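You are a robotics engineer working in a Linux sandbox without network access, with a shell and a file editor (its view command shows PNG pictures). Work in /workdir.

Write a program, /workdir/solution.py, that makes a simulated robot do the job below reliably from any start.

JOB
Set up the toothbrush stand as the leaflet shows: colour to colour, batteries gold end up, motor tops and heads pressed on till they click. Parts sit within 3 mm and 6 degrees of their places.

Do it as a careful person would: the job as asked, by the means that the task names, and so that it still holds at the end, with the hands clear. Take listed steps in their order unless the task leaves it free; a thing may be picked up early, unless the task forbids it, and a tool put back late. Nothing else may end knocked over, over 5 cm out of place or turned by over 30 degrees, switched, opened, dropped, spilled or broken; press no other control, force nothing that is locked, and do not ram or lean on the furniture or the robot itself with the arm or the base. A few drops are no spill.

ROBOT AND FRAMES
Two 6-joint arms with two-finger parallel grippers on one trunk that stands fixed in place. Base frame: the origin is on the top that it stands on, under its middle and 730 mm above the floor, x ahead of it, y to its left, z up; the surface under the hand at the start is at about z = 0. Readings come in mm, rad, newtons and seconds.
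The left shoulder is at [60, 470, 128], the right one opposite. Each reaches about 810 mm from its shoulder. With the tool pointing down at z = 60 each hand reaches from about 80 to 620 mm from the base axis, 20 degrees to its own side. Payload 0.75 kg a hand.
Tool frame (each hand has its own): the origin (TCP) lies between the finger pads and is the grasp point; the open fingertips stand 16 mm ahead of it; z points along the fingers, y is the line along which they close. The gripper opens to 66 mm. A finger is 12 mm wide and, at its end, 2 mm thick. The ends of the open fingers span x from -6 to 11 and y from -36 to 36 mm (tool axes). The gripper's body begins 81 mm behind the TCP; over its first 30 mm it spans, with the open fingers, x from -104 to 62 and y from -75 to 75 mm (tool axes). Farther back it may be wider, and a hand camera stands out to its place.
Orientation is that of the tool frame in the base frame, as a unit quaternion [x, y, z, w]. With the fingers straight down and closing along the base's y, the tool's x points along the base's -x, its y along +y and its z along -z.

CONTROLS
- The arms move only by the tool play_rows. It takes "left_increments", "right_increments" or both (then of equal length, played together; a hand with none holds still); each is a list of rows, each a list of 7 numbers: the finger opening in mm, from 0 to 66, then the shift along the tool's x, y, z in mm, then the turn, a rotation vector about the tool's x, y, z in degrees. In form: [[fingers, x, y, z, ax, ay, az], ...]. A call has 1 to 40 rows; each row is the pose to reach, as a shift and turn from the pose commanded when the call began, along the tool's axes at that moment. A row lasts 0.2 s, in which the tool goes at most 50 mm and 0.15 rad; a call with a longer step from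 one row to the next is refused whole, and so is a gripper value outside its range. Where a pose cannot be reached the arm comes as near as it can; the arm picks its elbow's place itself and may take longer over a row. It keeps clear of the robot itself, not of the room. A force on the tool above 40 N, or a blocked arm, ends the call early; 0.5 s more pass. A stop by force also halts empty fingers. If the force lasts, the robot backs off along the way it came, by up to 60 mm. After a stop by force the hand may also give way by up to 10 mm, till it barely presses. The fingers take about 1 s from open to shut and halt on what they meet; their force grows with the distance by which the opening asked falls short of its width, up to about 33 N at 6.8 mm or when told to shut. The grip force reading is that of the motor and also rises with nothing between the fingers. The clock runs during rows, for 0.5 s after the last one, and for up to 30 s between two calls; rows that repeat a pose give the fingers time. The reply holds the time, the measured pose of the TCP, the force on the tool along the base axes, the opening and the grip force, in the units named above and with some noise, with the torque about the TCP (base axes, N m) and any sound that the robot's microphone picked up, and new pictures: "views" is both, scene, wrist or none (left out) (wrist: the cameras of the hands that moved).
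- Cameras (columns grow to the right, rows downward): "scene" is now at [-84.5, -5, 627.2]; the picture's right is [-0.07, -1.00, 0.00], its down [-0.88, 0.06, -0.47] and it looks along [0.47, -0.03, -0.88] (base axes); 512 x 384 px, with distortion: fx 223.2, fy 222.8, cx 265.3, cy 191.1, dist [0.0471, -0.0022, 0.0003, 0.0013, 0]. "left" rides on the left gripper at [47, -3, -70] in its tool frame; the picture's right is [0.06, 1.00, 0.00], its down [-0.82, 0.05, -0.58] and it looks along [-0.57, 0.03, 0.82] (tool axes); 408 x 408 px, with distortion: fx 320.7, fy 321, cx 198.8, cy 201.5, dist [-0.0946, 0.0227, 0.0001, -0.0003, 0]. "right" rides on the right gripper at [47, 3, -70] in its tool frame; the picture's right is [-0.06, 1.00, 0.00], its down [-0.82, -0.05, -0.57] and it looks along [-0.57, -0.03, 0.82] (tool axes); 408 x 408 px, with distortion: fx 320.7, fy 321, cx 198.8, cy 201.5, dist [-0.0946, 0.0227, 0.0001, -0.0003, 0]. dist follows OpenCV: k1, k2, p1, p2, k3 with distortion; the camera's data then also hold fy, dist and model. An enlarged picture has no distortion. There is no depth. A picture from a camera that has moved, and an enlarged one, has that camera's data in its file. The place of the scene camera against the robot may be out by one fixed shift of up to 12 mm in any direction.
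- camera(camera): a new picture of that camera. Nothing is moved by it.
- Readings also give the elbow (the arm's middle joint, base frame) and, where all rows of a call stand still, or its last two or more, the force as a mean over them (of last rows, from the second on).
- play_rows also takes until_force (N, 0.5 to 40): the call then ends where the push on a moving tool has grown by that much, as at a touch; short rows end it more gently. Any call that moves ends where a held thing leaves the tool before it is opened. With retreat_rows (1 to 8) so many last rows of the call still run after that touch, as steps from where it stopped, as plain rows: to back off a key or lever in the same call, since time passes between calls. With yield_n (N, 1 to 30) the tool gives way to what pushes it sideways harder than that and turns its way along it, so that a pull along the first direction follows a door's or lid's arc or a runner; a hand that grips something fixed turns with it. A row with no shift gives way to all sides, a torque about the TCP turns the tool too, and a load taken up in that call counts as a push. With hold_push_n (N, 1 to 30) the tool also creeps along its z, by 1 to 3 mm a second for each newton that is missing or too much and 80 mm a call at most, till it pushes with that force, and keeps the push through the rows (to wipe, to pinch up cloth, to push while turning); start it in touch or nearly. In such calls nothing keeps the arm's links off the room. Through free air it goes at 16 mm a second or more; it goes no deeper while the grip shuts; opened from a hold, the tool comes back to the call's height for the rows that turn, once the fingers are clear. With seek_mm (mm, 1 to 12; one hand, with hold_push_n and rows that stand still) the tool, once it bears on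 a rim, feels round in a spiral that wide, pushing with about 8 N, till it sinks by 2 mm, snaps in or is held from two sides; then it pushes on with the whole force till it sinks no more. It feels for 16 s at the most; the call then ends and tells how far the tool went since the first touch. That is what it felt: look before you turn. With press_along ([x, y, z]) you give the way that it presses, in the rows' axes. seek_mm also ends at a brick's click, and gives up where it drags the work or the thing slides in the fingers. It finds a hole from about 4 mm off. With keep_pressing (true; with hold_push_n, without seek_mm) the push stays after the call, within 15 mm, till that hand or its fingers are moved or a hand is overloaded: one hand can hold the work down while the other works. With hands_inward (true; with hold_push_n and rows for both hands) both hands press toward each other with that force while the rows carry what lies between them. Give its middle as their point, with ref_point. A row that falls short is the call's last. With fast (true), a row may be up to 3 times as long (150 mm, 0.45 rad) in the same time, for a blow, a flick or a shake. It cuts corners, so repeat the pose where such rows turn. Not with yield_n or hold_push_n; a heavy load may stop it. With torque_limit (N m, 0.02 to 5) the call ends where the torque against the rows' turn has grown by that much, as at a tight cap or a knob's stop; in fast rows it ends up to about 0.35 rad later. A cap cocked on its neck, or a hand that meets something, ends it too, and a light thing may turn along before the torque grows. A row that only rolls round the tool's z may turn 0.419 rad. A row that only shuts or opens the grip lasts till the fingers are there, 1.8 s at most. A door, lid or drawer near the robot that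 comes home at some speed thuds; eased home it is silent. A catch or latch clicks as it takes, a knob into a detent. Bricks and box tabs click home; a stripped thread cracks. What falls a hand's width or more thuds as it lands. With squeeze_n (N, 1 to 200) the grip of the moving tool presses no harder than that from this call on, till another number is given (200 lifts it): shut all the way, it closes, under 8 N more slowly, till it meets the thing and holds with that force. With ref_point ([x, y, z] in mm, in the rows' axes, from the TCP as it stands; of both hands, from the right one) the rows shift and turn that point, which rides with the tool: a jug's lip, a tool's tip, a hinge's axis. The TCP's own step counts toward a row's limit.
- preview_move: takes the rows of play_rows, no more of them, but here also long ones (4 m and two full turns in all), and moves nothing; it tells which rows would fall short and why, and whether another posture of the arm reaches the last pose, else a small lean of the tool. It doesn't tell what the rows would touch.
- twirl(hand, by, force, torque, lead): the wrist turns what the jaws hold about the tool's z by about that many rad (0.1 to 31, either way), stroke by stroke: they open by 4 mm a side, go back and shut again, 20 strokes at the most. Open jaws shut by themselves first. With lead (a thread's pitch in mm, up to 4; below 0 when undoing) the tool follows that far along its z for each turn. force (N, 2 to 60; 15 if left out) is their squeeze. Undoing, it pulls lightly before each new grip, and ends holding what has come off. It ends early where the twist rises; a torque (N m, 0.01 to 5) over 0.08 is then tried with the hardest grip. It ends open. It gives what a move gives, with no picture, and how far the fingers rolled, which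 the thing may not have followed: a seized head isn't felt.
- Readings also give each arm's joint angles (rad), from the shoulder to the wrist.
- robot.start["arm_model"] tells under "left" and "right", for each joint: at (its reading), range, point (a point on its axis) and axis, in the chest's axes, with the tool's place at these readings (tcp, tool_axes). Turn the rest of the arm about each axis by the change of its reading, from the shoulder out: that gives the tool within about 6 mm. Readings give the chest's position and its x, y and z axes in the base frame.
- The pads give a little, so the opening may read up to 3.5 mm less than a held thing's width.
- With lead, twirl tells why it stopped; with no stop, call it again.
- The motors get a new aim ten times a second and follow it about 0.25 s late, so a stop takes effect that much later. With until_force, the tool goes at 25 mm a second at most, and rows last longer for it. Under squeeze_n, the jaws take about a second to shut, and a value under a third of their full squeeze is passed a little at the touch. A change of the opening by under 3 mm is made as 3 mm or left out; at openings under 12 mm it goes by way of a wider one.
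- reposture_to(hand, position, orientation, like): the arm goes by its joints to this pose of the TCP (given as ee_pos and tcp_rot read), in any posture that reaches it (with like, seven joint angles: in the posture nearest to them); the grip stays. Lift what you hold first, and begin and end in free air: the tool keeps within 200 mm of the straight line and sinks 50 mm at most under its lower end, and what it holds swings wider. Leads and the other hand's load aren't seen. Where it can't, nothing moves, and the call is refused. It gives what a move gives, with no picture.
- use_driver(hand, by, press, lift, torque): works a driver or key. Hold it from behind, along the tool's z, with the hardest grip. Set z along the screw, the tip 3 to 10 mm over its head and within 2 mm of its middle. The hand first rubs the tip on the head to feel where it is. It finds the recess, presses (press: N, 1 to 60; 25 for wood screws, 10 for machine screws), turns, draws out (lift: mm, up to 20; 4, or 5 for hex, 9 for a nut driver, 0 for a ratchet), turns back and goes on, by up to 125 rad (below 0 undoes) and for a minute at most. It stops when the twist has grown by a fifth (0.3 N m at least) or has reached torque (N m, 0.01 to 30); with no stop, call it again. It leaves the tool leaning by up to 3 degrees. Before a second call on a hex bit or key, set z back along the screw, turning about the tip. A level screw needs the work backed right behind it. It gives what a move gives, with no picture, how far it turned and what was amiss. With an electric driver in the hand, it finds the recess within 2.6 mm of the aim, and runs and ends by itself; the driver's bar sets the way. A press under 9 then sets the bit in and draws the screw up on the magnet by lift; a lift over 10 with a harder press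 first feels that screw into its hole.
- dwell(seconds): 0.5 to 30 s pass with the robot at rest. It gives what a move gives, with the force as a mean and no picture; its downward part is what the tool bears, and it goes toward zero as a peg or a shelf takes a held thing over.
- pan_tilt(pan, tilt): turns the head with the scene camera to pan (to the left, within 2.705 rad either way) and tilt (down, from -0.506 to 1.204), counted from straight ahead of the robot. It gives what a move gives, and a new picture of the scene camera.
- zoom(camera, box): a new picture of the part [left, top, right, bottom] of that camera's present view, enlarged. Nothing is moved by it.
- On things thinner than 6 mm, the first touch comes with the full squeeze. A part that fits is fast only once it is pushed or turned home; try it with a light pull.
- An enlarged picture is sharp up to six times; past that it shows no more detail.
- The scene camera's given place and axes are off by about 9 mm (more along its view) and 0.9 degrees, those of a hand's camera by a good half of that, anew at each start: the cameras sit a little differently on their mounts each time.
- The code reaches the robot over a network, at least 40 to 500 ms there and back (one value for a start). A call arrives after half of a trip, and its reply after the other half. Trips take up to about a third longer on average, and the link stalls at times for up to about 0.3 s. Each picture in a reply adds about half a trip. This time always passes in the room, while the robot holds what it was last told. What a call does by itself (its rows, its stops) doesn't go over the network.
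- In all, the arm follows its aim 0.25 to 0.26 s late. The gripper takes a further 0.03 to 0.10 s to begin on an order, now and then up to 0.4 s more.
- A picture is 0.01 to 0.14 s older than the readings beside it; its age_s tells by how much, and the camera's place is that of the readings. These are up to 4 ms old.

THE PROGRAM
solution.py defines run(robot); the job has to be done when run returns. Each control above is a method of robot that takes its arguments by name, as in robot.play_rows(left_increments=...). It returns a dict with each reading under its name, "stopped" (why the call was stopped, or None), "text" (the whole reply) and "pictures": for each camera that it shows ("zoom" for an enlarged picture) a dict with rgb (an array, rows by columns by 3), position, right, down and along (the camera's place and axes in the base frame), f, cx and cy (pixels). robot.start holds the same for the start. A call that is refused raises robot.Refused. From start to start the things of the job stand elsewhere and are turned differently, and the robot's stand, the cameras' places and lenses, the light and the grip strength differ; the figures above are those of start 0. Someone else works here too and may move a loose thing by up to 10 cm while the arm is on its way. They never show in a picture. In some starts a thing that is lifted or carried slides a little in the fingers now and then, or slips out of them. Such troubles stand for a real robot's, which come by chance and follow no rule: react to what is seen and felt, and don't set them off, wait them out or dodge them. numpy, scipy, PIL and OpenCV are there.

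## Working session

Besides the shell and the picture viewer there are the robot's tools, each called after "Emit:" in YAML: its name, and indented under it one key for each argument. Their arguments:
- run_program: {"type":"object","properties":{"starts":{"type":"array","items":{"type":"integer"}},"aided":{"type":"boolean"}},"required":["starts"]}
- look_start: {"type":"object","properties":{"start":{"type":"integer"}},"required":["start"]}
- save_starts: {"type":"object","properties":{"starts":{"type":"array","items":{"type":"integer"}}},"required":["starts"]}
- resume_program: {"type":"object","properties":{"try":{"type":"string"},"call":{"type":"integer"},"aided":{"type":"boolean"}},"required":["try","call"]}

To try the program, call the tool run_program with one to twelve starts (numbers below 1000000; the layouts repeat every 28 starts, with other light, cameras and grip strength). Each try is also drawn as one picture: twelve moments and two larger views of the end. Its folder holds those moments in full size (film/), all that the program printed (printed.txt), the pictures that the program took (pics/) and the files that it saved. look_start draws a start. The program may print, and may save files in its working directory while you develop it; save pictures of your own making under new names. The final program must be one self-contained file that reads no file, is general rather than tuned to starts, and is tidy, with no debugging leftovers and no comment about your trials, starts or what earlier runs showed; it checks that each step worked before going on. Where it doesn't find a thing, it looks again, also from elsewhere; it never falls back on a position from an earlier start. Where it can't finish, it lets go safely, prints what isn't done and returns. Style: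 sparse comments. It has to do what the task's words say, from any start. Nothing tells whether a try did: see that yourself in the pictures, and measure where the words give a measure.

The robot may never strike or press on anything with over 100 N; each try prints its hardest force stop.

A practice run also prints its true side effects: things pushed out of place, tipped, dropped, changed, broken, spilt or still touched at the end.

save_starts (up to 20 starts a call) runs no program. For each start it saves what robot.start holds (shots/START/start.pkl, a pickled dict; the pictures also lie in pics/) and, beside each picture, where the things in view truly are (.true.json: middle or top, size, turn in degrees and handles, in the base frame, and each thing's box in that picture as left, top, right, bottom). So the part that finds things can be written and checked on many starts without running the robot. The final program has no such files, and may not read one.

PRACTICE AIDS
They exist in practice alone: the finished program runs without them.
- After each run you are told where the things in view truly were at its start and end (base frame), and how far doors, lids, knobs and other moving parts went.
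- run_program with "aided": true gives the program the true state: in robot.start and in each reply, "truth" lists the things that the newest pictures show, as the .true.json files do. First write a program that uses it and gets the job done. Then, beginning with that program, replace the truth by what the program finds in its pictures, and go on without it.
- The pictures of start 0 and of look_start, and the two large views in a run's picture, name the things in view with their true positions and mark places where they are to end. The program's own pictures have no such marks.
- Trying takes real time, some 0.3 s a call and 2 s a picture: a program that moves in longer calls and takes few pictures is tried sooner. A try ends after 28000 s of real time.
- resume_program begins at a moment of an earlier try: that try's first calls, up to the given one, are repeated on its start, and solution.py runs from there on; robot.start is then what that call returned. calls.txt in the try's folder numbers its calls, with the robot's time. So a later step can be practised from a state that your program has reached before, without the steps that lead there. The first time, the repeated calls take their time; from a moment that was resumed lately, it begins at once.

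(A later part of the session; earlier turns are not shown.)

```bash
cd /workdir && ls && wc -l src/*.py && cat src/09_job.py
```

```text
__pycache__
b.sh
build.py
e.sh
exp
h.sh
lint.py
mont.py
pics
r.sh
res.sh
roll.sh
runs
s.sh
shots
solution.py
solution_final13.py
solution_final14.py
src
src_bak10
src_bak11
src_bak12
src_bak13
src_bak14
src_bak15
src_bak8
src_bak9
st.py
start0
tr.sh
v.py
    96 src/01_base.py
   224 src/02_shapes.py
   328 src/03_vision.py
    78 src/04_belief.py
   129 src/05_arm.py
   570 src/06_scene.py
   237 src/07_hand.py
   428 src/08_plan.py
   750 src/09_job.py
  2840 total
# The job.

STEPS = (("beaker", "tube"), ("handle",), ("battery",), ("top",), ("head",))
BELOW = {"battery": ("handle",), "top": ("handle", "battery"), "head": ("top",)}
SEAT_Z = {"battery": 42.0, "top": 77.5, "head": 45.0}
ENTRY = {"beaker": 8.0, "tube": 16.0, "handle": 28.0, "battery": 36.0, "top": 14.5, "head": 14.0}
PLAY = {"beaker": 1.0, "tube": 1.5, "handle": 0.8, "battery": 0.6, "top": 1.0, "head": 1.0}
SYMMETRY = {"handle": 2 * np.pi, "head": 2 * np.pi, "tube": np.pi}
SNAPPING = ("top", "head")
PERCHING = (3, 5, 6.5, 7.5)  # pushes in N that stay short of the snap
PRESSING = (6, 10, 14, 18, 23, 28)
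TABLE = np.array([[120, -700, 0], [120, 800, 0], [580, -700, 60], [580, 800, 60]])
MAX_TURNS = 16
SURE_TURN = {"handle": 1.7 * DEG, "tube": 1.0 * DEG, "head": 0.8 * DEG}


class Job:
    def __init__(self, robot):
        self.belief = Belief()
        self.hands = [Hand(self.belief, robot, side) for side in ("left", "right")]
        for hand in self.hands:
            hand.pair = self.hands
        self.head = Head(self.belief, robot)
        self.scene = Scene(self.belief, self.head, self.hands)
        self.planner = Planner(self.scene)
        self.busy = self.reviewed = self.trying = self.suspect = None

    def part(self, kind, colour):
        return next((p for p in self.scene.parts if (p.kind, p.colour) == (kind, colour)), None)

    def seat(self, part):
        """The thing that takes the part, and the pose that the part is to have."""
        stand = self.scene.stand
        if part.kind in SEAT_Z:
            base = self.part("top" if part.kind == "head" else "handle", part.colour or "red")
            at = EZ * SEAT_Z[part.kind]
            T = base.pose() if base.state == "set" else self.seat(base)[1]
        else:
            base, T, spots = stand, stand.pose(), {"beaker": BEAKER_AT, "tube": TUBE_AT}
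            at = (*(spots.get(part.kind) or (SOCKET_X, ROW[part.colour])), FLOOR_Z)
        return base, pose(frame(T[:3, 2], stand.pose()[:3, 0]), point(T, at))

    def offset(self, part):
        """How far the part is from its seat: sideways, upward, in tilt and in turn."""
        T = inverse(self.seat(part)[1]) @ part.pose()
        turned = wrap(yaw_of(T), SYMMETRY[part.kind]) if part.kind in SYMMETRY else 0.0
        return np.hypot(*point(T, EZ * ENTRY[part.kind])[:2]), T[2, 3], tilt_of(T), turned

    def is_home(self, part):
        aside, up, tilt, _ = self.offset(part)
        fast = part.clicked or part.kind not in SNAPPING
        return aside < 5 and up < 3.5 and tilt < 6 * DEG and fast

    def is_perched(self, part):
        """Whether the part is a head that sits on its shaft and waits to be pressed on."""
        if part.kind != "head" or part.state in ("lost", "set") or not self.is_due(part):
            return False
        aside, up, tilt, _ = self.offset(part)
        return aside < 8 and abs(up) < 11 and tilt < 12 * DEG

    def knows_turn(self, part, within=None):
        if part.kind not in SYMMETRY:
            return True
        doubt = np.sqrt(self.belief.doubt(self.scene.stand, part)[5, 5])
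        return part.faced and doubt < (within or SURE_TURN[part.kind])

    def riders(self, part):
        """The parts that sit in or on the part."""
        near = [p for p in self.scene.parts if p.parent is part]
        return near + [rider for p in near for rider in self.riders(p)]

    # Looking

    def survey(self):
        """Checks with the scene camera that all is still in place, and seeks what is not."""
        scene, view = self.scene, self.head.view(TABLE)
        if scene.top is None:
            scene.find_table(view)
        seen = scene.observe(view)
        if scene.stand.state != "lost" and not seen[scene.stand] \
                and scene.search_again(view, scene.stand):
            seen = scene.observe(view)
        for part in scene.parts:
            in_stand = part.parent is scene.stand and not self.riders(part) and seen[scene.stand]
            if seen.get(part) is False and (part.state == "loose" or in_stand):
                self.lose(part)
                note('LOST', part.name)  #D
        for thing in scene.fixtures + scene.parts:
            if thing.state == "lost":
                self.find(view, thing)
        note('survey', snap(scene, view, '', seen), 'missing', [t.name for t in scene.fixtures + scene.parts if t.state == 'lost'])  #D

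    def find(self, view, thing):
        """Looks for a lost thing on the table; one that has been in a hand, also in its seat."""
        scene, last, handled = self.scene, thing.pose(), thing.turns and self.is_due(thing)
        refuted = thing.vacated * (view.camera is self.head)

        def holds(found):
            return found and all(np.linalg.norm(thing.pose()[:3, 3] - at) > 10 for at in refuted)

        def in_seat(height, leaning):
            return handled and holds(scene.try_at(
                view, thing, moved(self.seat(thing)[1], EZ * height), leaning))

        if in_seat(0, False) or holds(scene.search(view, thing)) \
                or in_seat(ENTRY.get(thing.kind, 0) - 5, True):
            if handled and (self.is_home(thing) or self.is_perched(thing)):
                self.settle_in(thing)
            return True
        thing.state = "lost"
        thing.put(None, last)
        return False

    def glance(self):
        """A quick check that no loose part has left its place."""
        loose = [part for part in self.scene.parts if part.state == "loose"]
        view = self.head.view(np.array([point(part.pose(), part.spot) for part in loose]), 600)
        for part in loose:
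            if self.scene.has_gone(view, part):
                note('GLANCE', part.name, snap(self.scene, view, 'glance'))  #D
                if part is self.suspect:
                    self.lose(part)
                self.suspect = part
                raise Trouble("the " + part.name + " has been moved")

    def look(self, hand, thing, zoom=1.0, at=None, keen=True):
        """Takes a picture with the hand's camera. Returns whether the thing is in its place."""
        view = hand.view(point(thing.pose(), thing.shape.middle if at is None else at), zoom)
        before = dump_look(self.scene, view, hand, thing)  #D
        if not hand.held and zoom == 1:
            self.scene.see_fingers(view, hand)
        if hand.held:
            hand.held.loosen(spread(0.2, [0.4, 0.4, 0.4 * (not hand.held.shape.is_round)]),
                             pose(p=inverse(hand.held.local)[:3, 3]))
        seen = self.scene.observe(view, thing if keen else None)
        if seen.get(thing) is None and thing.state in ("loose", "set"):
            seen[thing] = self.scene.track(view.in_shade(), thing)
        report_look(self.scene, view, hand, thing, seen, before)  #D
        if thing.kind == "tube" and not thing.faced \
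                and self.scene.search_again(view, thing, self.seat(thing)[1]):
            note('  searched seat', np.divide(self.offset(thing), [1, 1, DEG, DEG]))  #D
            thing.faced = True
            if self.is_home(thing):
                self.settle_in(thing)
            return True
        astray = seen.get(thing) is False or seen.get(thing) is None and zoom == 1
        if astray and thing in self.scene.parts and not thing.parent \
                and self.scene.search_again(view, thing):
            note('  searched', True, snap(self.scene, view, 'again'))  #D
            return True
        return seen.get(thing)

    def confirm(self, hand, part, zoom=1.0, at=None, keen=True):
        seen = self.look(hand, part, zoom, at, keen)
        if seen is False:
            part.vacated.append(part.pose()[:3, 3])
            self.lose(part)
            raise Trouble("the " + part.name + " has gone")
        return seen

    def lose(self, part):
        for thing in self.riders(part)[::-1] + [part]:
            thing.hang_on(None)
            thing.state = "lost"
        for hand in self.hands:
            hand.held = None if hand.held is part else hand.held

    def calibrate(self, hand):
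        """Shows the stand to the hand's camera in several postures, to learn the arm's errors."""
        stand = self.scene.stand
        middle = point(stand.pose(), (-10, 0, 20))
        heading = np.arctan2(*(middle - hand.mount[:3, 3])[1::-1])
        for roll, lean, far in ((0, 0, 310), (70, 15, 270), (-70, 15, 270), (0, -15, 290)):
            R = turn(EZ * heading) @ turn(EY * -lean * DEG) @ turn(EZ * roll * DEG) @ DOWN
            T = pose(R, middle - R @ (EYE + far * SIGHT))
            if np.isfinite(self.planner.posture_cost(hand, T, 0)) \
                    and self.planner.hand_room(T, FULL_OPENING) > 18 and self.go_to_look(hand, T):
                self.look(hand, stand)
        note('calibrated', hand.errors[:6] / DEG, hand.camera.local[:3, 3] - hand.eye[:3, 3])  #D

    def inspect(self, part):
        """Looks at a part from close by, from more sides until its front is known. True if seen."""
        ever, tried = False, []
        mark = part.parent and {"handle": BUTTON_Z, "head": BRUSH_Z - 20}.get(part.kind)
        for _ in range(4):
            side = None
            if not part.faced and not part.unseen.all():
                side = unit(part.pose()[:3, :3] @ CIRCLE[part.unseen].sum(0))
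            elif mark:
                side = -part.pose()[:3, 0]
            hand, T = self.planner.viewpoint(point(part.pose(), part.spot), side, self.busy, tried)
            if hand is None or side is not None and side[2] < -0.5:
                break
            tried.append(T)
            if not self.go_to_look(hand, T):
                continue
            seen = self.confirm(hand, part)
            if mark:
                seen = self.look(hand, part, 2.4, EZ * mark) or seen
            ever |= bool(seen)
            if seen and (self.knows_turn(part) if part.parent else part.faced):
                break
        part.faced |= part.kind != "handle"
        return ever

    @staticmethod
    def doubt_turn(part, degrees):
        """The part may have turned; a tube or a head, by any angle."""
        part.loosen(spread(0, [0, 0, degrees]))
        if part.kind != "handle":
            part.forget_front()

    def review(self):
        """Measures anew how the parts on the stand are turned."""
        parts = [p for p in self.scene.parts if p.state == "set" and p.kind in SYMMETRY]
        for part in parts:
            self.doubt_turn(part, 2 if part.kind == "head" else 4)
        for part in parts:
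            if not self.knows_turn(part):
                self.inspect(part)
        note('REVIEW', [(p.name, '%.1f' % (self.offset(p)[3] / DEG), '%.1f' % (self.belief.doubt(self.scene.stand, p)[5, 5] ** .5 / DEG)) for p in parts])  #D

    def seek(self, thing):
        """Looks for a lost thing with the hands' cameras: where it was last, then all round."""
        scene, last = self.scene, thing.pose()[:3, 3] * [1, 1, 0]
        grid = np.mgrid[130:551:140, -675:676:150, :1].reshape(3, -1).T.astype(float)
        places = sorted(grid[scene.on_table(grid)], key=lambda place: np.linalg.norm(place - last))
        places = [last] * 2 * int(last.any()) + places
        tried = []
        for place in places:
            hand, T = self.planner.viewpoint(place, None, self.busy, tried[-1:], (230, 290))
            if hand and self.go_to_look(hand, T):
                tried.append(T)
                view = hand.view()
                scene.observe(view)
                found = self.find(view, thing)
                note('  seek', thing.name, found, snap(scene, view, 'seek'))  #D
                if found:
                    return True
        return False

    # Moving

    def park(self):
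        if self.busy:
            self.travel(self.busy, self.busy.park, FULL_OPENING)
        self.busy = None

    def travel(self, hand, T, opening):
        if self.busy is not hand:
            self.park()
        self.busy = hand
        if hand.held:
            hand.drive(self.planner.route(hand, T, hand.opening), 0.8)
            return
        before, start = hand.opening, hand.pose()
        out = self.planner.clearing(hand, start, before, opening)
        if out is not start:
            hand.drive(hand.line(out), 0.5)
        over = self.planner.clearing(hand, T, opening, before)
        hand.drive(self.planner.route(hand, over, opening), 1, opening)
        if over is not T:
            hand.drive(hand.line(T), 0.5)

    def go_to_look(self, hand, T):
        try:
            self.travel(hand, T, FULL_OPENING)
        except Blocked:
            note('BLOCKED')  #D
            return False
        return True

    def grasp(self, part, plan):
        """Shuts a hand on the part as plan() advises. Returns the hand and the rest of the plan."""
        seen = False
        for attempt in range(3):
            cost, hand, grasp, onward = plan()
            if np.isinf(cost):
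                raise Trouble("no grasp for the " + part.name)
            width = grasp_width(part, grasp)
            opening = opening_for(part, grasp)
            way = self.planner.way_out(part.pose() @ grasp, opening)
            hover = self.planner.hover(hand, part.pose() @ grasp, way, opening)
            note('plan %s cost %.1f %s tilt %d at %.0f' % (part.name, cost, hand.side, np.arctan2(grasp[2, 0], -grasp[2, 2]) / DEG, point(grasp, PAD)[2]), 'room %.1f' % self.planner.hand_room(part.pose() @ grasp, opening, [part]))  #D
            self.trying = part, hover
            note('   hover at %.0f' % np.linalg.norm(difference(hover, part.pose() @ grasp)[:3]))  #D
            far, turned = hand.error(hover)
            if far < 10 and turned < 0.1 and abs(hand.grip - opening) < 3:
                break
            self.travel(hand, hover, opening)
            if part.state == "loose" and not attempt:
                self.glance()
            seen = self.confirm(hand, part)

        def target(far):
            T = part.pose() @ grasp
            if self.planner.hand_room(T, opening, [part]) < 2:  # the planned lean has room
                T = pose(hover[:3, :3], point(T, PAD) - hover[:3, :3] @ PAD)
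            return moved(T, way * far)

        for far, within in ((18, 2.5), (0, 1.5)):
            hand.settle(target(far), within)
            seen = self.confirm(hand, part, 1.4) or seen
            if not seen and len(part.shunned) < 2:
                raise Trouble("the " + part.name + " cannot be made out")
            if hand.error(target(far))[0] > 8:
< truncated lines 350-461 >
...x(opening_for(part, inverse(part.local)), min(hand.opening + 9, FULL_OPENING))
        hand.set_grip(opening)
        part.hang_on(base)
        part.loosen(spread(0.7, [1.5, 1.5, 0 if part.shape.is_round else 1.5]))
        part.state, hand.held = "loose", None
        way = self.planner.way_out(hand.pose(), opening)
        hand.drive(hand.line(moved(hand.pose(), way * 45)), 0.4)

    def bring(self, part, aside=False):
        """Moves the part one stage on: to its seat, or to where it can be gripped anew."""
        if not part.faced or tilt_of(part.pose()) > 0.1 \
                or self.is_perched(part) and not self.knows_turn(part):
            self.inspect(part)
        if self.is_due(part) and self.is_home(part) or self.is_perched(part):
            self.settle_in(part)
            if part.state != "set":
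                self.fasten(part)
            return
        freeing = len(part.shunned) % 4 > 1  # after two failures, it is first moved elsewhere

        def plan():
            nonlocal freeing
            for freeing in (freeing, not freeing):
                found = self.planner.plan_freeing(part) if freeing \
                    else self.planner.plan(part, self.seat(part)[1], aside or not part.faced)
                if np.isfinite(found[0]):
                    break
            if freeing: note('HEMMED IN', part.name)  #D
            return found

        hand, onward = self.grasp(part, plan)
        hand.drive(hand.line(moved(hand.pose(), EZ * 40)), 0.4)
        self.confirm(hand, part, 1.3)
        if freeing:
            self.put_down(hand)
            part.shunned.clear()
            return
        poses, left = onward
        left[:len(TURNS)] += insertion_cost(part, inverse(part.local))
        k = self.choose(hand, poses, left)
        note('goes to', k // 24, poses[k][:3, 3], 'left %.1f' % left[k])  #D
        if k < len(TURNS):
            self.insert(hand, TURNS[k])
        else:
            self.set_down(hand, poses[k])

    def set_down(self, hand, place):
        """Lets the held part go at a free place, which is shunned from then on if that fails."""
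        part = hand.held
        self.planner.shunned.append(place[:3, 3])
        self.lower(hand, lambda: place, 0)
        self.release(hand, None)
        self.planner.shunned.pop()
        self.confirm(hand, part)

    def insert(self, hand, turned):
        """Puts the held part in its seat. A head is only perched there, to be checked first."""
        part = hand.held
        self.lower(hand, lambda: self.seat(part)[1] @ turned, ENTRY[part.kind])
        if part.kind == "top":
            self.press(hand)
        if part.kind in ("tube", "handle"):
            self.reviewed = None
        self.leave(hand)

    def fasten(self, head):
        """Lines a perched head up with its handle and, after a small turn, presses it on."""
        aim = np.clip(0.7 * self.offset(self.part("handle", head.colour))[3], -3 * DEG, 3 * DEG)
        hand, stroke = self.grasp_to_turn(head, aim - self.offset(head)[3])
        start = head.pose()
        if abs(stroke) > DEG:  # borne down on, the handle does not turn along
            for angle in np.linspace(0, stroke, 2 + int(abs(stroke) / 0.15)):
                tool = start @ flat(0, 0, angle) @ inverse(head.local)
                hand.push(hand.solve(tool), start[:3, 3], 4)
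                note(' twisted', difference(start @ flat(0, 0, stroke), head.pose()) / spread(1, 1))  #D
        if abs(stroke) < (6 + head.turns / 2) * DEG:
            self.press(hand)
        self.leave(hand)

    def leave(self, hand):
        """Lets the held part go in its seat, and sees whether it is there."""
        part = hand.held
        self.scene.stand.loosen(spread([0.4, 0.4, 0], [0, 0, 0.2]))
        if part.kind in SEAT_Z:
            self.part("handle", part.colour).loosen(spread(0, [0, 0, 6]))
        self.release(hand, self.seat(part)[0])
        if part.clicked or self.is_perched(part):
            self.settle_in(part)
        seen = self.look(hand, part)
        note('SET', part.name, np.divide(self.offset(part), [1, 1, DEG, DEG]), part.clicked)  #D
        if part.clicked:
            return
        if not seen or not (self.is_home(part) or self.is_perched(part)):
            part.loosen(*part.slip())
            if not (self.inspect(part) or seen):
                self.lose(part)
                raise Trouble("the " + part.name + " is not to be seen")
            note('SET again', part.name, np.divide(self.offset(part), [1, 1, DEG, DEG]))  #D
        if self.is_perched(part):
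            self.doubt_turn(part, 6)
            self.inspect(part)
            note('PERCHED', part.name, np.divide(self.offset(part), [1, 1, DEG, DEG]))  #D
        elif self.is_home(part):
            self.settle_in(part)
        else:
            part.hang_on(None)
            raise Trouble("the " + part.name + " is not home")

    def settle_in(self, part):
        """Takes in that the part is in its seat or perched on it, which leaves it little play."""
        base, seat = self.seat(part)
        part.hang_on(base)
        T = inverse(base.pose()) @ seat @ flat(0, 0, yaw_of(inverse(seat) @ part.pose()))
        fast = part.clicked or part.kind not in SNAPPING
        play = 0.3 if part.clicked else PLAY[part.kind]
        H = np.eye(6)[:5] / spread([play / 2, play / 2, 0.3 if fast else 30], play)[:5, None]
        self.belief.fuse(base, part, T, H, np.zeros(5), np.eye(5))
        part.state = "set" if fast else "loose"

    def turns_of(self, part):
        """How a part and the head that is fixed on it are turned from the front."""
        heads = [p for p in self.riders(part) if p.kind == "head" and p.state == "set"
                 and self.reviewed == "end" and self.belief.doubt(part, p)[5, 5] < (2.5 * DEG) ** 2]
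        return [self.offset(p)[3] for p in [part] + heads]

    def grasp_to_turn(self, part, angle):
        """Grips a part in its seat. Returns the hand and the angle that one stroke allows."""
        stroke = np.clip(angle, -40 * DEG, 40 * DEG)
        hand, _ = self.grasp(part, lambda: self.planner.plan_twist(part, flat(0, 0, stroke)))
        return hand, stroke

    def straighten(self, part):
        """Turns a part on the stand, with the parts that ride on it, to face the front."""
        turns = self.turns_of(part)
        hand, stroke = self.grasp_to_turn(part, -(max(turns) + min(turns)) / 2)
        goal, reviewed, self.reviewed = part.pose() @ flat(0, 0, stroke), self.reviewed, None
        for _ in range(3):
            if abs(difference(goal, part.pose())[5]) > 0.7 * DEG:
                hand.drive(hand.line(goal @ inverse(part.local)), 0.2, free=False)
                note(' twisted', difference(goal, part.pose()) / spread(1, 1))  #D
        self.release(hand, self.scene.stand)
        self.settle_in(part)
        self.doubt_turn(part, 2)
        self.inspect(part)
        self.reviewed = reviewed
        note('TWISTED', part.name, np.array(turns) / DEG, np.array(self.turns_of(part)) / DEG)  #D

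    def put_down(self, hand):
        """Sets the held part down at a free place: upright, lying, or else as it hangs."""
        part = hand.held
        R = part.pose()[:3, :3]
        hanging = pose(R, -EZ * (part.shape.corners @ R[2]).min())
        poses = np.array([(pose(p=spot) @ TURNS, [lying(part, T, spot) for T in TURNS],
                           moved(TURNS @ hanging, spot))
                          for spot in self.planner.spots(part, part.pose())]).reshape(-1, 4, 4)
        left = np.resize(np.repeat([0.0, 4.0, 8.0], len(TURNS)), len(poses))
        self.set_down(hand, poses[self.choose(hand, poses, left)])

    def recover(self):
        """After a trouble: gets the hand empty and free, and takes stock."""
        hand = self.busy
        if hand:
            part = hand.held
            if part and (part.clicked or self.riders(part) or self.is_perched(part)):
                self.release(hand, self.seat(part)[0])
                if self.offset(part)[0] < 10:
                    self.settle_in(part)
            hand.drive(hand.line(moved(hand.pose(), EZ * 45)), 0.4)
            if hand.held and hand.opening < min(hand.width / 2, 2):
                self.lose(part)
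            elif hand.held:
                self.confirm(hand, part)
                self.put_down(hand)
        self.park()
        self.survey()

    # Deciding

    def is_due(self, part):
        """Whether all that has to be under the part is in place."""
        below = [self.part(kind, part.colour) for kind in BELOW.get(part.kind, ())]
        return all(p and p.state == "set" for p in below)

    def due_parts(self):
        """The parts of the first step that is not done and can still be worked at."""
        cells = [p for p in self.scene.parts if p.kind == "battery"]
        filled = [p.colour for p in cells if p.state == "set"]
        empty = [c for c in COLOURS if c not in filled and self.part("handle", c).state == "set"]
        for cell in cells:
            if cell.state != "set":
                cell.colour = empty[0] if empty else None
        for kinds in STEPS:
            parts = [p for p in self.scene.parts if p.kind in kinds and p.state != "set"
                     and p.turns < MAX_TURNS and self.is_due(p)]
            if parts:
                return parts
        return []

    def askew(self):
        """A part on the stand that is known not to face the front."""
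        for part in self.scene.parts:
            if part.kind in ("handle", "tube") and part.state == "set" and part.turns < MAX_TURNS:
                turns = self.turns_of(part)
                if np.abs(turns).max() > 3.8 * DEG and abs(max(turns) + min(turns)) > 3 * DEG \
                        and self.knows_turn(part, 1.7 * DEG):
                    return part
        return None

    def movable(self, but):
        return [p for p in self.scene.parts
                if p is not but and p.state == "loose" and p.turns < MAX_TURNS]

    def in_the_way(self, part):
        """A loose part that blocks the part's seat."""
        goal = self.seat(part)[1]
        column = apply(goal, np.vstack([part.shape.skin[0][::3] + EZ * z for z in (0, 30)]))
        for other in self.movable(part):
            if other.distance(column).min() < 4:
                return other
        return None

    def neighbour_to_move(self, part):
        """A loose part that keeps the hands off the part or its seat."""
        goal, middle = self.seat(part)[1], point(part.pose(), part.shape.middle)
        gaps = {p: p.distance(np.array([middle, goal[:3, 3]])).min() for p in self.movable(part)}
        near = sorted((p for p in gaps if gaps[p] < 110), key=gaps.get)
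        for group in [[p] for p in near] + [near] * bool(near):
            if np.isfinite(self.planner.plan(part, goal, ignore=group)[0]):
                for other in group:
                    if np.isfinite(self.planner.plan(other, self.seat(other)[1], True)[0]):
                        return other
        return None

    def step(self):
        """Does the next thing that is to be done. False if there is none."""
        parts = self.due_parts()
        stage = parts[0].kind if parts else "end"
        if stage in ("head", "end") and stage != self.reviewed:
            checkpoint(self, self.scene.stand)  #D
            self.park()
            self.survey()
            self.review()
            self.reviewed = stage
            return True
        part = self.askew() if stage == self.reviewed else None
        if part:
            checkpoint(self, part)  #D
            part.turns += 2
            self.straighten(part)
        elif any(p.state == "loose" for p in parts):
            costs = {p: 0 for p in parts if self.is_perched(p)} \
                or {p: self.planner.plan(p, self.seat(p)[1])[0]
                    for p in parts if p.state == "loose"}
            part = min(costs, key=lambda p: (bool(self.in_the_way(p)), costs[p], p.turns))
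            checkpoint(self, part)  #D
            part.turns += 1
            other = self.in_the_way(part) or np.isinf(costs[part]) and self.neighbour_to_move(part)
            if other:
                note('ASIDE', other.name)  #D
                other.turns += 1
            self.bring(other or part, bool(other))
        elif parts:
            checkpoint(self, parts[0])  #D
            parts[0].turns += 1
            self.park()
            self.survey()
            if parts[0].state == "lost" and not self.seek(parts[0]):
                parts[0].turns += MAX_TURNS // 2
        return bool(part or parts)

    def prepare(self):
        for hand in self.hands:
            hand.drive(hand.line(hand.park))
        for _ in range(3):
            self.survey()
            if all(thing.state != "lost" for thing in self.scene.fixtures):
                break
        if self.scene.stand.state == "lost" and not self.seek(self.scene.stand):
            raise Trouble("the stand is not to be found")
        for hand in self.hands:
            self.calibrate(hand)

    def work(self):
        troubles, upset = 0, False
        while troubles < 40:
            try:
                if upset:
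                    self.recover()
                upset, self.trying = False, None
                if not self.step():
                    return
            except (Trouble, ValueError) as trouble:
                if self.trying and not upset:
                    self.trying[0].shunned.append(self.trying[1])
                note('TROUBLE', trouble, *[traceback.format_exc()] * isinstance(trouble, ValueError))  #D
                troubles, upset = troubles + 1, True

    def finish(self):
        """Lets go of what is still held, gets the hands clear and tells what is left undone."""
        for _ in range(3):
            try:
                if self.busy and self.busy.held:
                    self.recover()
                self.park()
                break
            except Trouble:
                self.back_off(self.busy)
        for part in self.scene.parts:
            if part.state != "set":
                print("Not done: the", part.name, "is not in its place.")
            elif abs(self.offset(part)[3]) > 6 * DEG:
                print("Not done: the", part.name, "does not face the front.")

    def back_off(self, hand):
        """Lowers what the hand holds onto whatever is below, lets go of it and rises."""
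        with contextlib.suppress(Trouble):
            if hand.held:
                height = apply(hand.held.pose(), hand.held.shape.corners)[:, 2].min()
                hand.feel_down(height)
        with contextlib.suppress(Trouble):
            if hand.held:
                self.release(hand, None)
            hand.drive(hand.line(moved(hand.pose(), EZ * 60)), 0.4)


def run(robot):
    job = Job(robot)
    try:
        job.prepare()
        job.work()
    except Exception as error:
        print("Giving up:", repr(error))
    job.finish()
```

```bash
cd /workdir && sed -n 345,465p src/09_job.py
```

```text
        keen = part.kind != "battery"  # its black end is hard to tell from the bore below

        def tool(height):
            return moved(place(), aside) @ pose(p=EZ * height) @ inverse(part.local)

        def off():
            return difference(moved(place(), aside), part.pose())

        def hover():
            for _ in range(6):
                if np.hypot(*off()[:2]) > 10 or np.linalg.norm(off()[3:]) > 12 * DEG:
                    self.travel(hand, tool(entry + 25), hand.opening)
                    self.confirm(hand, part)
                hand.drive(hand.line(tool(entry + 6)), 0.3)
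                self.confirm(hand, part, zoom, np.zeros(3), keen)
                note(' hover', off() / spread(1, 1))  #D
                miss = max(np.hypot(*off()[:2]) / within, np.linalg.norm(off()[3:]) / (1.5 * DEG))
                if miss < 1:
                    break
            if miss > 4:
                raise Trouble("the " + part.name + " cannot be lined up")

        self.travel(hand, tool(entry + 25), hand.opening)
        plain = self.confirm(hand, part)
        for attempt in range(7):
            aside = turn(EZ * 2.4 * attempt) @ EX * (within + 0.6) * (attempt > 1)
            hover()
            hand.drive(hand.line(tool(entry - 8 if entry else -2)), 0.15, free=False)
            note(' entered', off() / spread(1, 1), hand.force)  #D
            if not entry:
                return
            if off()[2] > entry - 4 and part.kind not in SNAPPING:
                wiggle = moved(tool(entry - 7), np.vstack([CIRCLE[::30] * 4, -EZ]))
                hand.drive(hand.solve(wiggle), 0.1, free=False)
                note(' wiggled', off() / spread(1, 1), hand.force)  #D
            if off()[2] < entry - 2 and np.hypot(*off()[:2]) < 4.5:
                if part.kind == "head":
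                    self.bear_down(hand, PERCHING)
                    self.confirm(hand, part)
                else:
                    bottom = 1 if part.kind == "battery" else -2
                    hand.drive(hand.line(tool(bottom)), 0.2, free=False)
                note(' down', off() / spread(1, 1), hand.force)  #D
                deep = entry - 3 if part.kind in SNAPPING else min(entry - 4, 5 + 2 * attempt)
                straight = np.hypot(*off()[:2]) < 7.5 and np.hypot(*off()[3:5]) < 6 * DEG
                will_do = straight or part.kind != "head" or attempt > 2
                if part.clicked or off()[2] < deep and will_do:
                    return
            if attempt and off()[2] > entry + 4:
                break
            hand.drive(hand.line(moved(hand.pose(), EZ * (entry + 25 - off()[2]))), 0.3)
            self.seat(part)[0].loosen(spread([0.3, 0.3, 0], [0.3, 0.3, 0.3]))
            if not (self.confirm(hand, part) or self.confirm(hand, part, 1.3)) and plain:
                raise Trouble("the " + part.name + " has shifted in the fingers")
        raise Trouble("the " + part.name + " does not go in")

    @staticmethod
    def bear_down(hand, forces):
        """Pushes the held part straight down with one force after the other, unless it clicks."""
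        start, part = hand.pose(), hand.held
        for force in forces:
            if not part.clicked:
                sunk = max(start[2, 3] - hand.pose()[2, 3], 0)
                hand.push(hand.solve(moved(start, -EZ * sunk)), part.pose()[:3, 3], force)
                note(' press', force, difference(start, hand.pose()) / spread(1, 1), hand.force)  #D

    def press(self, hand):
        part = hand.held
        self.bear_down(hand, PRESSING)
        part.clicked |= bool(self.offset(part)[1] < 2.5)  # a click between two calls goes unheard

    def release(self, hand, base):
        part = hand.held
        opening = max(opening_for(part, inverse(part.local)), min(hand.opening + 9, FULL_OPENING))
        hand.set_grip(opening)
        part.hang_on(base)
        part.loosen(spread(0.7, [1.5, 1.5, 0 if part.shape.is_round else 1.5]))
        part.state, hand.held = "loose", None
        way = self.planner.way_out(hand.pose(), opening)
        hand.drive(hand.line(moved(hand.pose(), way * 45)), 0.4)

    def bring(self, part, aside=False):
        """Moves the part one stage on: to its seat, or to where it can be gripped anew."""
        if not part.faced or tilt_of(part.pose()) > 0.1 \
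                or self.is_perched(part) and not self.knows_turn(part):
            self.inspect(part)
        if self.is_due(part) and self.is_home(part) or self.is_perched(part):
            self.settle_in(part)
            if part.state != "set":
                self.fasten(part)
            return
        freeing = len(part.shunned) % 4 > 1  # after two failures, it is first moved elsewhere

        def plan():
            nonlocal freeing
            for freeing in (freeing, not freeing):
                found = self.planner.plan_freeing(part) if freeing \
                    else self.planner.plan(part, self.seat(part)[1], aside or not part.faced)
                if np.isfinite(found[0]):
                    break
            if freeing: note('HEMMED IN', part.name)  #D
            return found

        hand, onward = self.grasp(part, plan)
        hand.drive(hand.line(moved(hand.pose(), EZ * 40)), 0.4)
        self.confirm(hand, part, 1.3)
        if freeing:
            self.put_down(hand)
            part.shunned.clear()
            return
        poses, left = onward
        left[:len(TURNS)] += insertion_cost(part, inverse(part.local))
        k = self.choose(hand, poses, left)
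        note('goes to', k // 24, poses[k][:3, 3], 'left %.1f' % left[k])  #D
        if k < len(TURNS):
            self.insert(hand, TURNS[k])
        else:
            self.set_down(hand, poses[k])

    def set_down(self, hand, place):
        """Lets the held part go at a free place, which is shunned from then on if that fails."""
```

```bash
cd /workdir && cat src/07_hand.py src/04_belief.py src/01_base.py
```

```text
# Moving a hand and taking pictures.

FULL_OPENING = 66.0
STIFFNESS = np.array([87, 265, 227, 45, 75, 25]) * 1000.0  # of the joints, in N mm per rad


class Stopped(Trouble):
    """The robot ended a move early."""


def weight_levers(q):
    """The torque of the arm's own weight on each joint, in units of about 1 N m."""
    frames = links(q)
    elbow, wrist, tool = frames[2][:3, 3], frames[3][:3, 3], frames[6][:3, 3]
    masses = [(1, 0.8, elbow / 2), (3, 0.9, (elbow + wrist) / 2),
              (6, 1.0, 0.6 * wrist + 0.4 * tool)]
    motion = twists(q)
    return sum(-0.00981 * mass * (motion[2] + np.cross(motion[3:].T, at)[:, 2])
               * (np.arange(6) < n + 1)
               for n, mass, at in masses)


class Lag:
    """Learns how far each joint rests from its command: sag, a bias and a band of friction."""

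    def __init__(self):
        self.terms = np.array([[0, 0, 0.2], [0.12, 0, 0.55], [0.14, 0, 0.45],
                               [0.5, 0, 0.15], [0.3, 0, 0.15], [0, 0, 0.3]]) * DEG
        self.P = np.array([np.diag(np.array([sag, 0.2, 0.12]) * DEG) ** 2
                           for sag in (0, 0.04, 0.04, 0.3, 0.3, 0)])

    @staticmethod
    def features(q, way):
        return np.c_[weight_levers(q), np.ones(6), -way]

    def at(self, q, way):
        return (self.terms * self.features(q, way)).sum(1)

    def learn(self, q, way, lag):
        self.P[:, 1, 1] += (0.07 * DEG) ** 2
        x = self.features(q, way)
        Px = (self.P @ x[..., None])[..., 0]
        gain = Px / ((Px * x).sum(1) + (0.08 * DEG) ** 2)[:, None] * (np.abs(way) > 0.9)[:, None]
        self.terms += gain * np.clip(lag - self.at(q, way), -0.6 * DEG, 0.6 * DEG)[:, None]
        self.P -= gain[:, :, None] * Px[:, None]


class Hand(Arm):
    def __init__(self, belief, robot, side):
        super().__init__(belief, robot.start, side)
        self.robot, self.pair = robot, [self]
        self.lag = Lag()
        self.aim = None
        self.grip = self.width = FULL_OPENING
        self.park = pose(DOWN, (250, self.sign * 470, 270))

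    def call(self, name, **arguments):
        try:
            reply = getattr(self.robot, name)(**arguments)
        except self.robot.Refused as refusal:
            self.aim = None
            raise Stopped(refusal) from None
        if self.held and any(word in str(reply.get("heard")) for word in ("snap", "click")):
            self.held.clicked = True
        if name != "zoom":
            for hand in self.pair:
                hand.read(reply)
        return reply

    def resting_aim(self):
        return self.mount @ links(self.q - self.lag.at(self.q, np.zeros(6)))[-1]

    def shy_away(self):
        """A small step away from the robot's body, close to which all moves fall short."""
        away = unit(EX + unit((self.reading - self.mount)[:3, 3] * [1, 1, 0])) + EZ / 2
        row = [self.grip, *(8 * away @ self.reading[:3, :3]).tolist(), 0, 0, 0]
        self.call("play_rows", **{self.side + "_increments": [row]})

    def resync(self):
        """Makes the commanded pose known by commanding the present one outright."""
        for _ in range(4):
            aim = self.resting_aim()
            with contextlib.suppress(Stopped):
                self.call("reposture_to", hand=self.side, position=aim[:3, 3].tolist(),
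                          orientation=Rotation.from_matrix(aim[:3, :3]).as_quat().tolist())
                self.aim = aim
                return
            self.shy_away()
        raise Stopped("the " + self.side + " hand is stuck")

    def play(self, aims, grips, **options):
        """Plays poses for the motors, each with an opening."""
        lead = difference(self.aim, aims[0])
        count = int(max(np.linalg.norm(lead[:3]) / 45, np.linalg.norm(lead[3:]) / 0.14))
        if count:
            shares = np.arange(1, count + 1)[:, None] / (count + 1)
            aims = np.vstack([nudged(self.aim, shares * lead), aims])
            grips = np.r_[[self.grip] * count, grips]
        for first in range(0, len(aims), 40):
            steps = inverse(self.aim) @ aims[first:first + 40]
            rows = np.c_[np.clip(grips[first:first + 40], 0, FULL_OPENING), steps[:, :3, 3],
                         turn_of(steps[:, :3, :3]) / DEG]
            reply = self.call("play_rows", **{self.side + "_increments": rows.tolist()}, **options)
            if reply["stopped"] or "out of reach" in reply["text"]:
                self.aim = None
                if "robot's body" in reply["text"]:
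                    self.shy_away()
                raise Stopped(reply["stopped"] or "out of reach")
            self.aim, self.grip = aims[first:first + 40][-1], rows[-1, 0]
        return reply

    def drive(self, path, speed=1.0, grip=None, free=True):
        """Goes through joint readings, with the commands set off by the expected lag."""
        if self.aim is None:
            self.resync()
        path = np.vstack([self.q, np.clip(path, LOW + 2 * DEG, HIGH - 2 * DEG)])
        steps = (lambda T: inverse(T[:-1]) @ T[1:])(links(path)[-1])
        lengths = np.max([np.linalg.norm(steps[:, :3, 3], axis=1) / 36,
                          np.linalg.norm(turn_of(steps[:, :3, :3]), axis=1) / 0.11,
                          np.abs(np.diff(path, axis=0)).max(1) / 0.16], 0) / speed + 1e-6
        lengths *= np.interp(path[1:, 2], [STRETCHED, 1.0], [2.2, 1])
        total = lengths.sum()
        pace = np.ones(int(total + 1 + 1.4 * (total > 1)))
        pace[[0, -1]] = 0.3
        way, aims, before = np.zeros(6), [], self.q
        for s in np.cumsum(pace) / pace.sum() * total:
            q = np.array([np.interp(s, np.r_[0, np.cumsum(lengths)], column) for column in path.T])
            way = np.clip(way + (q - before) / (0.04 * DEG), -1, 1)
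            aims.append(q - self.lag.at(q, way))
            before = q
        grip = self.grip if grip is None else grip
        aims.append(aims[-1])
        reply = self.play(self.mount @ links(np.array(aims))[-1], np.full(len(aims), grip))
        lag = wrap(self.q - aims[-1])
        if np.abs(lag - self.lag.at(self.q, way)).max() > 5 * DEG:
            note('DESYNC', lag / DEG)  #D
            self.aim = None
            raise Stopped("the " + self.side + " hand does not follow")
        if free:
            self.lag.learn(self.q, way, lag)
        return reply

    def push(self, q, at, force):
        """Stays at the readings q and bears down on the point `at` with about that force."""
        motion = twists(q + self.offset())
        lever = motion[2] + np.cross(motion[3:].T, point(inverse(self.parent.pose()), at))[:, 2]
        torque = -force * lever
        aim = q - self.lag.at(q, np.clip(torque / 1000, -1, 1)) + torque / STIFFNESS
        if self.aim is None:
            self.resync()
        self.play(self.mount @ links(np.array([aim] * 3))[-1], [self.grip] * 3)

    def feel_down(self, depth):
        """Sinks by up to that depth, until the tool meets something."""
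        if self.aim is None:
            self.resync()
        aims = moved(self.aim, -EZ * np.arange(0, depth + 5, 5)[:, None])
        self.play(aims, np.full(len(aims), self.grip), until_force=8)

    def line(self, T, start=None):
        """Joint readings along the straight way to a true pose."""
        start = self.pose() if start is None else start
        step = difference(start, T)
        count = 1 + int(max(np.linalg.norm(step[:3]) / 12, np.linalg.norm(step[3:]) / 0.08))
        return self.solve(nudged(start, np.linspace(0, 1, count + 1)[1:, None] * step))

    def error(self, T):
        """How far the tool is from the pose T, in mm and in rad."""
        return np.linalg.norm(difference(self.pose(), T).reshape(2, 3), axis=1)

    def settle(self, T, within):
        """Goes to a pose and corrects what is left, but does not push on against what stops it."""
        stalls = 0
        for _ in range(6):
            before, (far, turned) = self.pose(), self.error(T)
            if far < within and turned < within * DEG or stalls == 2:
                return
            self.drive(self.line(T), 0.3)
            stalls += self.error(before)[0] < max(0.7, far / 4)

    def set_grip(self, opening, **options):
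        if self.aim is None:
            self.resync()
        return self.play(np.array([self.resting_aim()] * 4), [self.grip] + [opening] * 3, **options)

    def view(self, at=None, zoom=1.0):
        """A picture from the hand's camera, enlarged about a point of the base frame."""
        f, centre = self.lens
        size = np.array(self.robot.start["pictures"][self.side]["rgb"].shape[1::-1])
        half = size / zoom / 2
        if at is not None:
            seen = point(inverse(self.camera.pose()), at)
            centre = centre + f * seen[:2] / max(seen[2], 1)
        centre = np.clip(centre, half, size - half)
        window = np.r_[centre - half, centre + half].tolist()
        picture = self.call("zoom", camera=self.side, box=window)["pictures"]["zoom"]
        self.set_reading(seen_from(picture) @ inverse(self.eye))
        return View(self.camera, picture["rgb"], picture["f"], (picture["cx"], picture["cy"]))


class Head(Frame):
    """The scene camera, turned once to where it has the whole table in view."""

    def __init__(self, belief, robot):
        self.robot = robot
        self.wide = robot.pan_tilt(pan=0.15, tilt=1.0)["pictures"]["scene"]
        super().__init__(belief, None, seen_from(self.wide), spread(8, 0.8))

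    def view(self, points, f=1100):
        """An enlarged view that takes in the points, stitched from as many pictures as needed."""
        seen = apply(inverse(self.pose()), points)
        seen = (seen[:, :2] / seen[:, 2:]).clip([-1.08, -0.55], [1.08, 0.55]) * f
        wide = self.wide
        tile = np.array(wide["rgb"].shape[1::-1])
        count = np.ceil((np.ptp(seen, axis=0) + 60 * (f < 1000)) / (tile - 24)).astype(int).clip(1)
        size = count * (tile - 24)
        centre = size / 2 - (seen.min(0) + seen.max(0)) / 2
        whole = np.zeros((size[1], size[0], 3), np.float32)
        for place in itertools.product(*map(range, count)):
            ray = ((np.array(place) + 0.5) * (tile - 24) - centre) / f
            k1, k2 = wide["dist"][:2]
            stretch = 1 + k1 * (ray @ ray) + k2 * (ray @ ray) ** 2
            at = wide["f"] * ray * stretch + (wide["cx"], wide["cy"])
            half = tile * wide["f"] / f / 2
            at = np.clip(at, half, tile - half)
            window = np.r_[at - half, at + half].tolist()
            picture = self.robot.zoom(camera="scene", box=window)["pictures"]["zoom"]
            scale = f / picture["f"]
            to_whole = np.c_[np.eye(2) * scale,
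                             centre - scale * np.array([picture["cx"], picture["cy"]])]
            layer = cv2.warpAffine(np.float32(picture["rgb"]) + 1, to_whole, tuple(size),
                                   flags=cv2.INTER_LINEAR, borderValue=(np.nan,) * 3)
            new = ~np.isnan(layer[..., 0])
            shared = new & (whole[..., 0] > 0)
            gain = whole[shared].mean(0) / layer[shared].mean(0) if shared.sum() > 200 else 1
            whole[new] = layer[new] * gain
        return View(self, np.uint8(whole.clip(0, 255)), f, centre)
# The filter. Frames hang on each other, and each adds its errors to one covariance.

class Belief:
    def __init__(self):
        self.P = np.zeros((0, 0))
        self.frames = []

    def add(self, node, sigma):
        n = len(self.P)
        self.frames.append(node)
        self.P = np.pad(self.P, (0, len(sigma)))
        self.P[n:, n:] = np.diag(np.square(sigma))
        return slice(n, len(self.P))

    def slopes(self, a, b):
        """How the pose of b as seen from a changes with the errors, in b's axes."""
        return adjoint(inverse(b.pose())) @ (b.jacobian() - a.jacobian())

    def doubt(self, a, b):
        G = self.slopes(a, b)
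        return G @ self.P @ G.T

    def fuse(self, a, b, measured, H, y, noise):
        """Takes in that b lies at `measured` from a, give or take a step with H @ step = y."""
        total = np.zeros(len(self.P))
        for _ in range(3):
            now = inverse(a.pose()) @ b.pose()
            C = H @ adjoint(inverse(measured) @ now) @ self.slopes(a, b)
            gain = np.linalg.solve(C @ self.P @ C.T + noise, C @ self.P).T
            new = gain @ (y - H @ difference(measured, now) + C @ total)
            for node in self.frames:
                node.correct((new - total)[node.slot])
            total = new
        self.P -= gain @ (C @ self.P)
        self.P = (self.P + self.P.T) / 2


class Frame:
    """A pose that is fixed to a parent frame; its error is a twist in the parent's axes."""

    def __init__(self, belief, parent=None, local=np.eye(4), sigma=np.zeros(6)):
        self.belief, self.parent, self.local = belief, parent, local
        self.slot = belief.add(self, np.zeros(6))
        self.loosen(sigma)

    def pose(self):
        return self.parent.pose() @ self.local if self.parent else self.local

    def jacobian(self):
        J = self.parent.jacobian() if self.parent else np.zeros((6, len(self.belief.P)))
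        J[:, self.slot] += adjoint(self.parent.pose()) if self.parent else np.eye(6)
        return J

    def correct(self, step):
        if step.any():
            mean_turn = turn(np.outer([0.1127, 0.5, 0.8873], step[3:])).T @ [5, 8, 5] / 18
            self.local = pose(turn(step[3:]), step[:3] @ mean_turn) @ self.local

    def put(self, parent, local, sigma=np.zeros(6)):
        """Starts afresh at a pose in the parent."""
        self.parent, self.local = parent, local
        self.belief.P[self.slot] = self.belief.P[:, self.slot] = 0
        self.loosen(sigma)

    def loosen(self, sigma, about=np.eye(4)):
        """Adds doubt, given as shifts and turns of the local frame `about`."""
        A = adjoint(self.local @ about) * sigma
        self.belief.P[self.slot, self.slot] += A @ A.T

    def hang_on(self, parent):
        """Changes the parent and keeps the pose and what is known of it."""
        G, local, P = self.jacobian(), self.pose(), self.belief.P
        if parent:
            G = adjoint(inverse(parent.pose())) @ (G - parent.jacobian())
            local = inverse(parent.pose()) @ local
        self.parent, self.local = parent, local
        P[self.slot] = G @ P
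        P[:, self.slot] = P @ G.T
"""Sets up the toothbrush stand: beaker and tube, handles, batteries, motor tops, heads.

Every thing has a solid model whose outline is fitted to the pictures. One Kalman filter holds
the poses of the things together with the errors of the cameras and of the arms' readings.
Lengths are in mm and angles in rad.
"""
import contextlib
import copy
import functools
import itertools

import cv2
import numpy as np
from scipy.spatial import ConvexHull
from scipy.spatial.transform import Rotation

DEG = np.pi / 180
EX, EY, EZ = np.eye(3)


class Trouble(Exception):
    """A step did not work as planned."""


def unit(v):
    return v / np.maximum(np.linalg.norm(v, axis=-1, keepdims=True), 1e-12)


def turn(vector):
    return Rotation.from_rotvec(np.array(vector, float)).as_matrix()


def turn_of(R):
    return Rotation.from_matrix(R).as_rotvec()


def pose(R=np.eye(3), p=(0, 0, 0)):
    R, p = np.asarray(R, float), np.asarray(p, float)
    T = np.zeros(np.broadcast_shapes(R.shape[:-2], p.shape[:-1]) + (4, 4))
    T[..., :3, :3], T[..., :3, 3], T[..., 3, 3] = R, p, 1
    return T


def flat(x, y, yaw=0.0):
    return pose(turn(EZ * yaw), (x, y, 0))


def moved(T, by):
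    return pose(T[..., :3, :3], T[..., :3, 3] + by)


def inverse(T):
    R = np.swapaxes(T[..., :3, :3], -1, -2)
    return pose(R, -(R @ T[..., :3, 3:])[..., 0])


def apply(T, points):
    return points @ np.swapaxes(T[..., :3, :3], -1, -2) + T[..., None, :3, 3]


def point(T, local):
    return T[..., :3, :3] @ np.asarray(local, float) + T[..., :3, 3]


def frame(z, x):
    """Rotation with the given z axis and with its x axis as near as may be to x."""
    z, x = np.broadcast_arrays(unit(np.asarray(z, float)), x)
    y = unit(np.cross(z, x + [1e-7, 2e-7, 3e-7]))
    return np.stack([np.cross(y, z), y, z], -1)


def adjoint(T):
    """Maps a small shift and turn in T's axes to a twist in the axes of T's parent."""
    A = np.zeros((6, 6))
    A[:3, :3] = A[3:, 3:] = T[:3, :3]
    A[:3, 3:] = np.cross(T[:3, 3], T[:3, :3].T).T
    return A


def yaw_of(T):
    return np.arctan2(T[..., 1, 0], T[..., 0, 0])


def tilt_of(T):
    return np.arccos(np.clip(T[..., 2, 2], -1, 1))


def wrap(angle, period=2 * np.pi):
    return (angle + period / 2) % period - period / 2


def spread(shift, angle):
    """Standard deviations of a pose: three shifts in mm and three turns given in degrees."""
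    return np.r_[np.broadcast_to(shift, 3), np.broadcast_to(angle, 3) * DEG]
```

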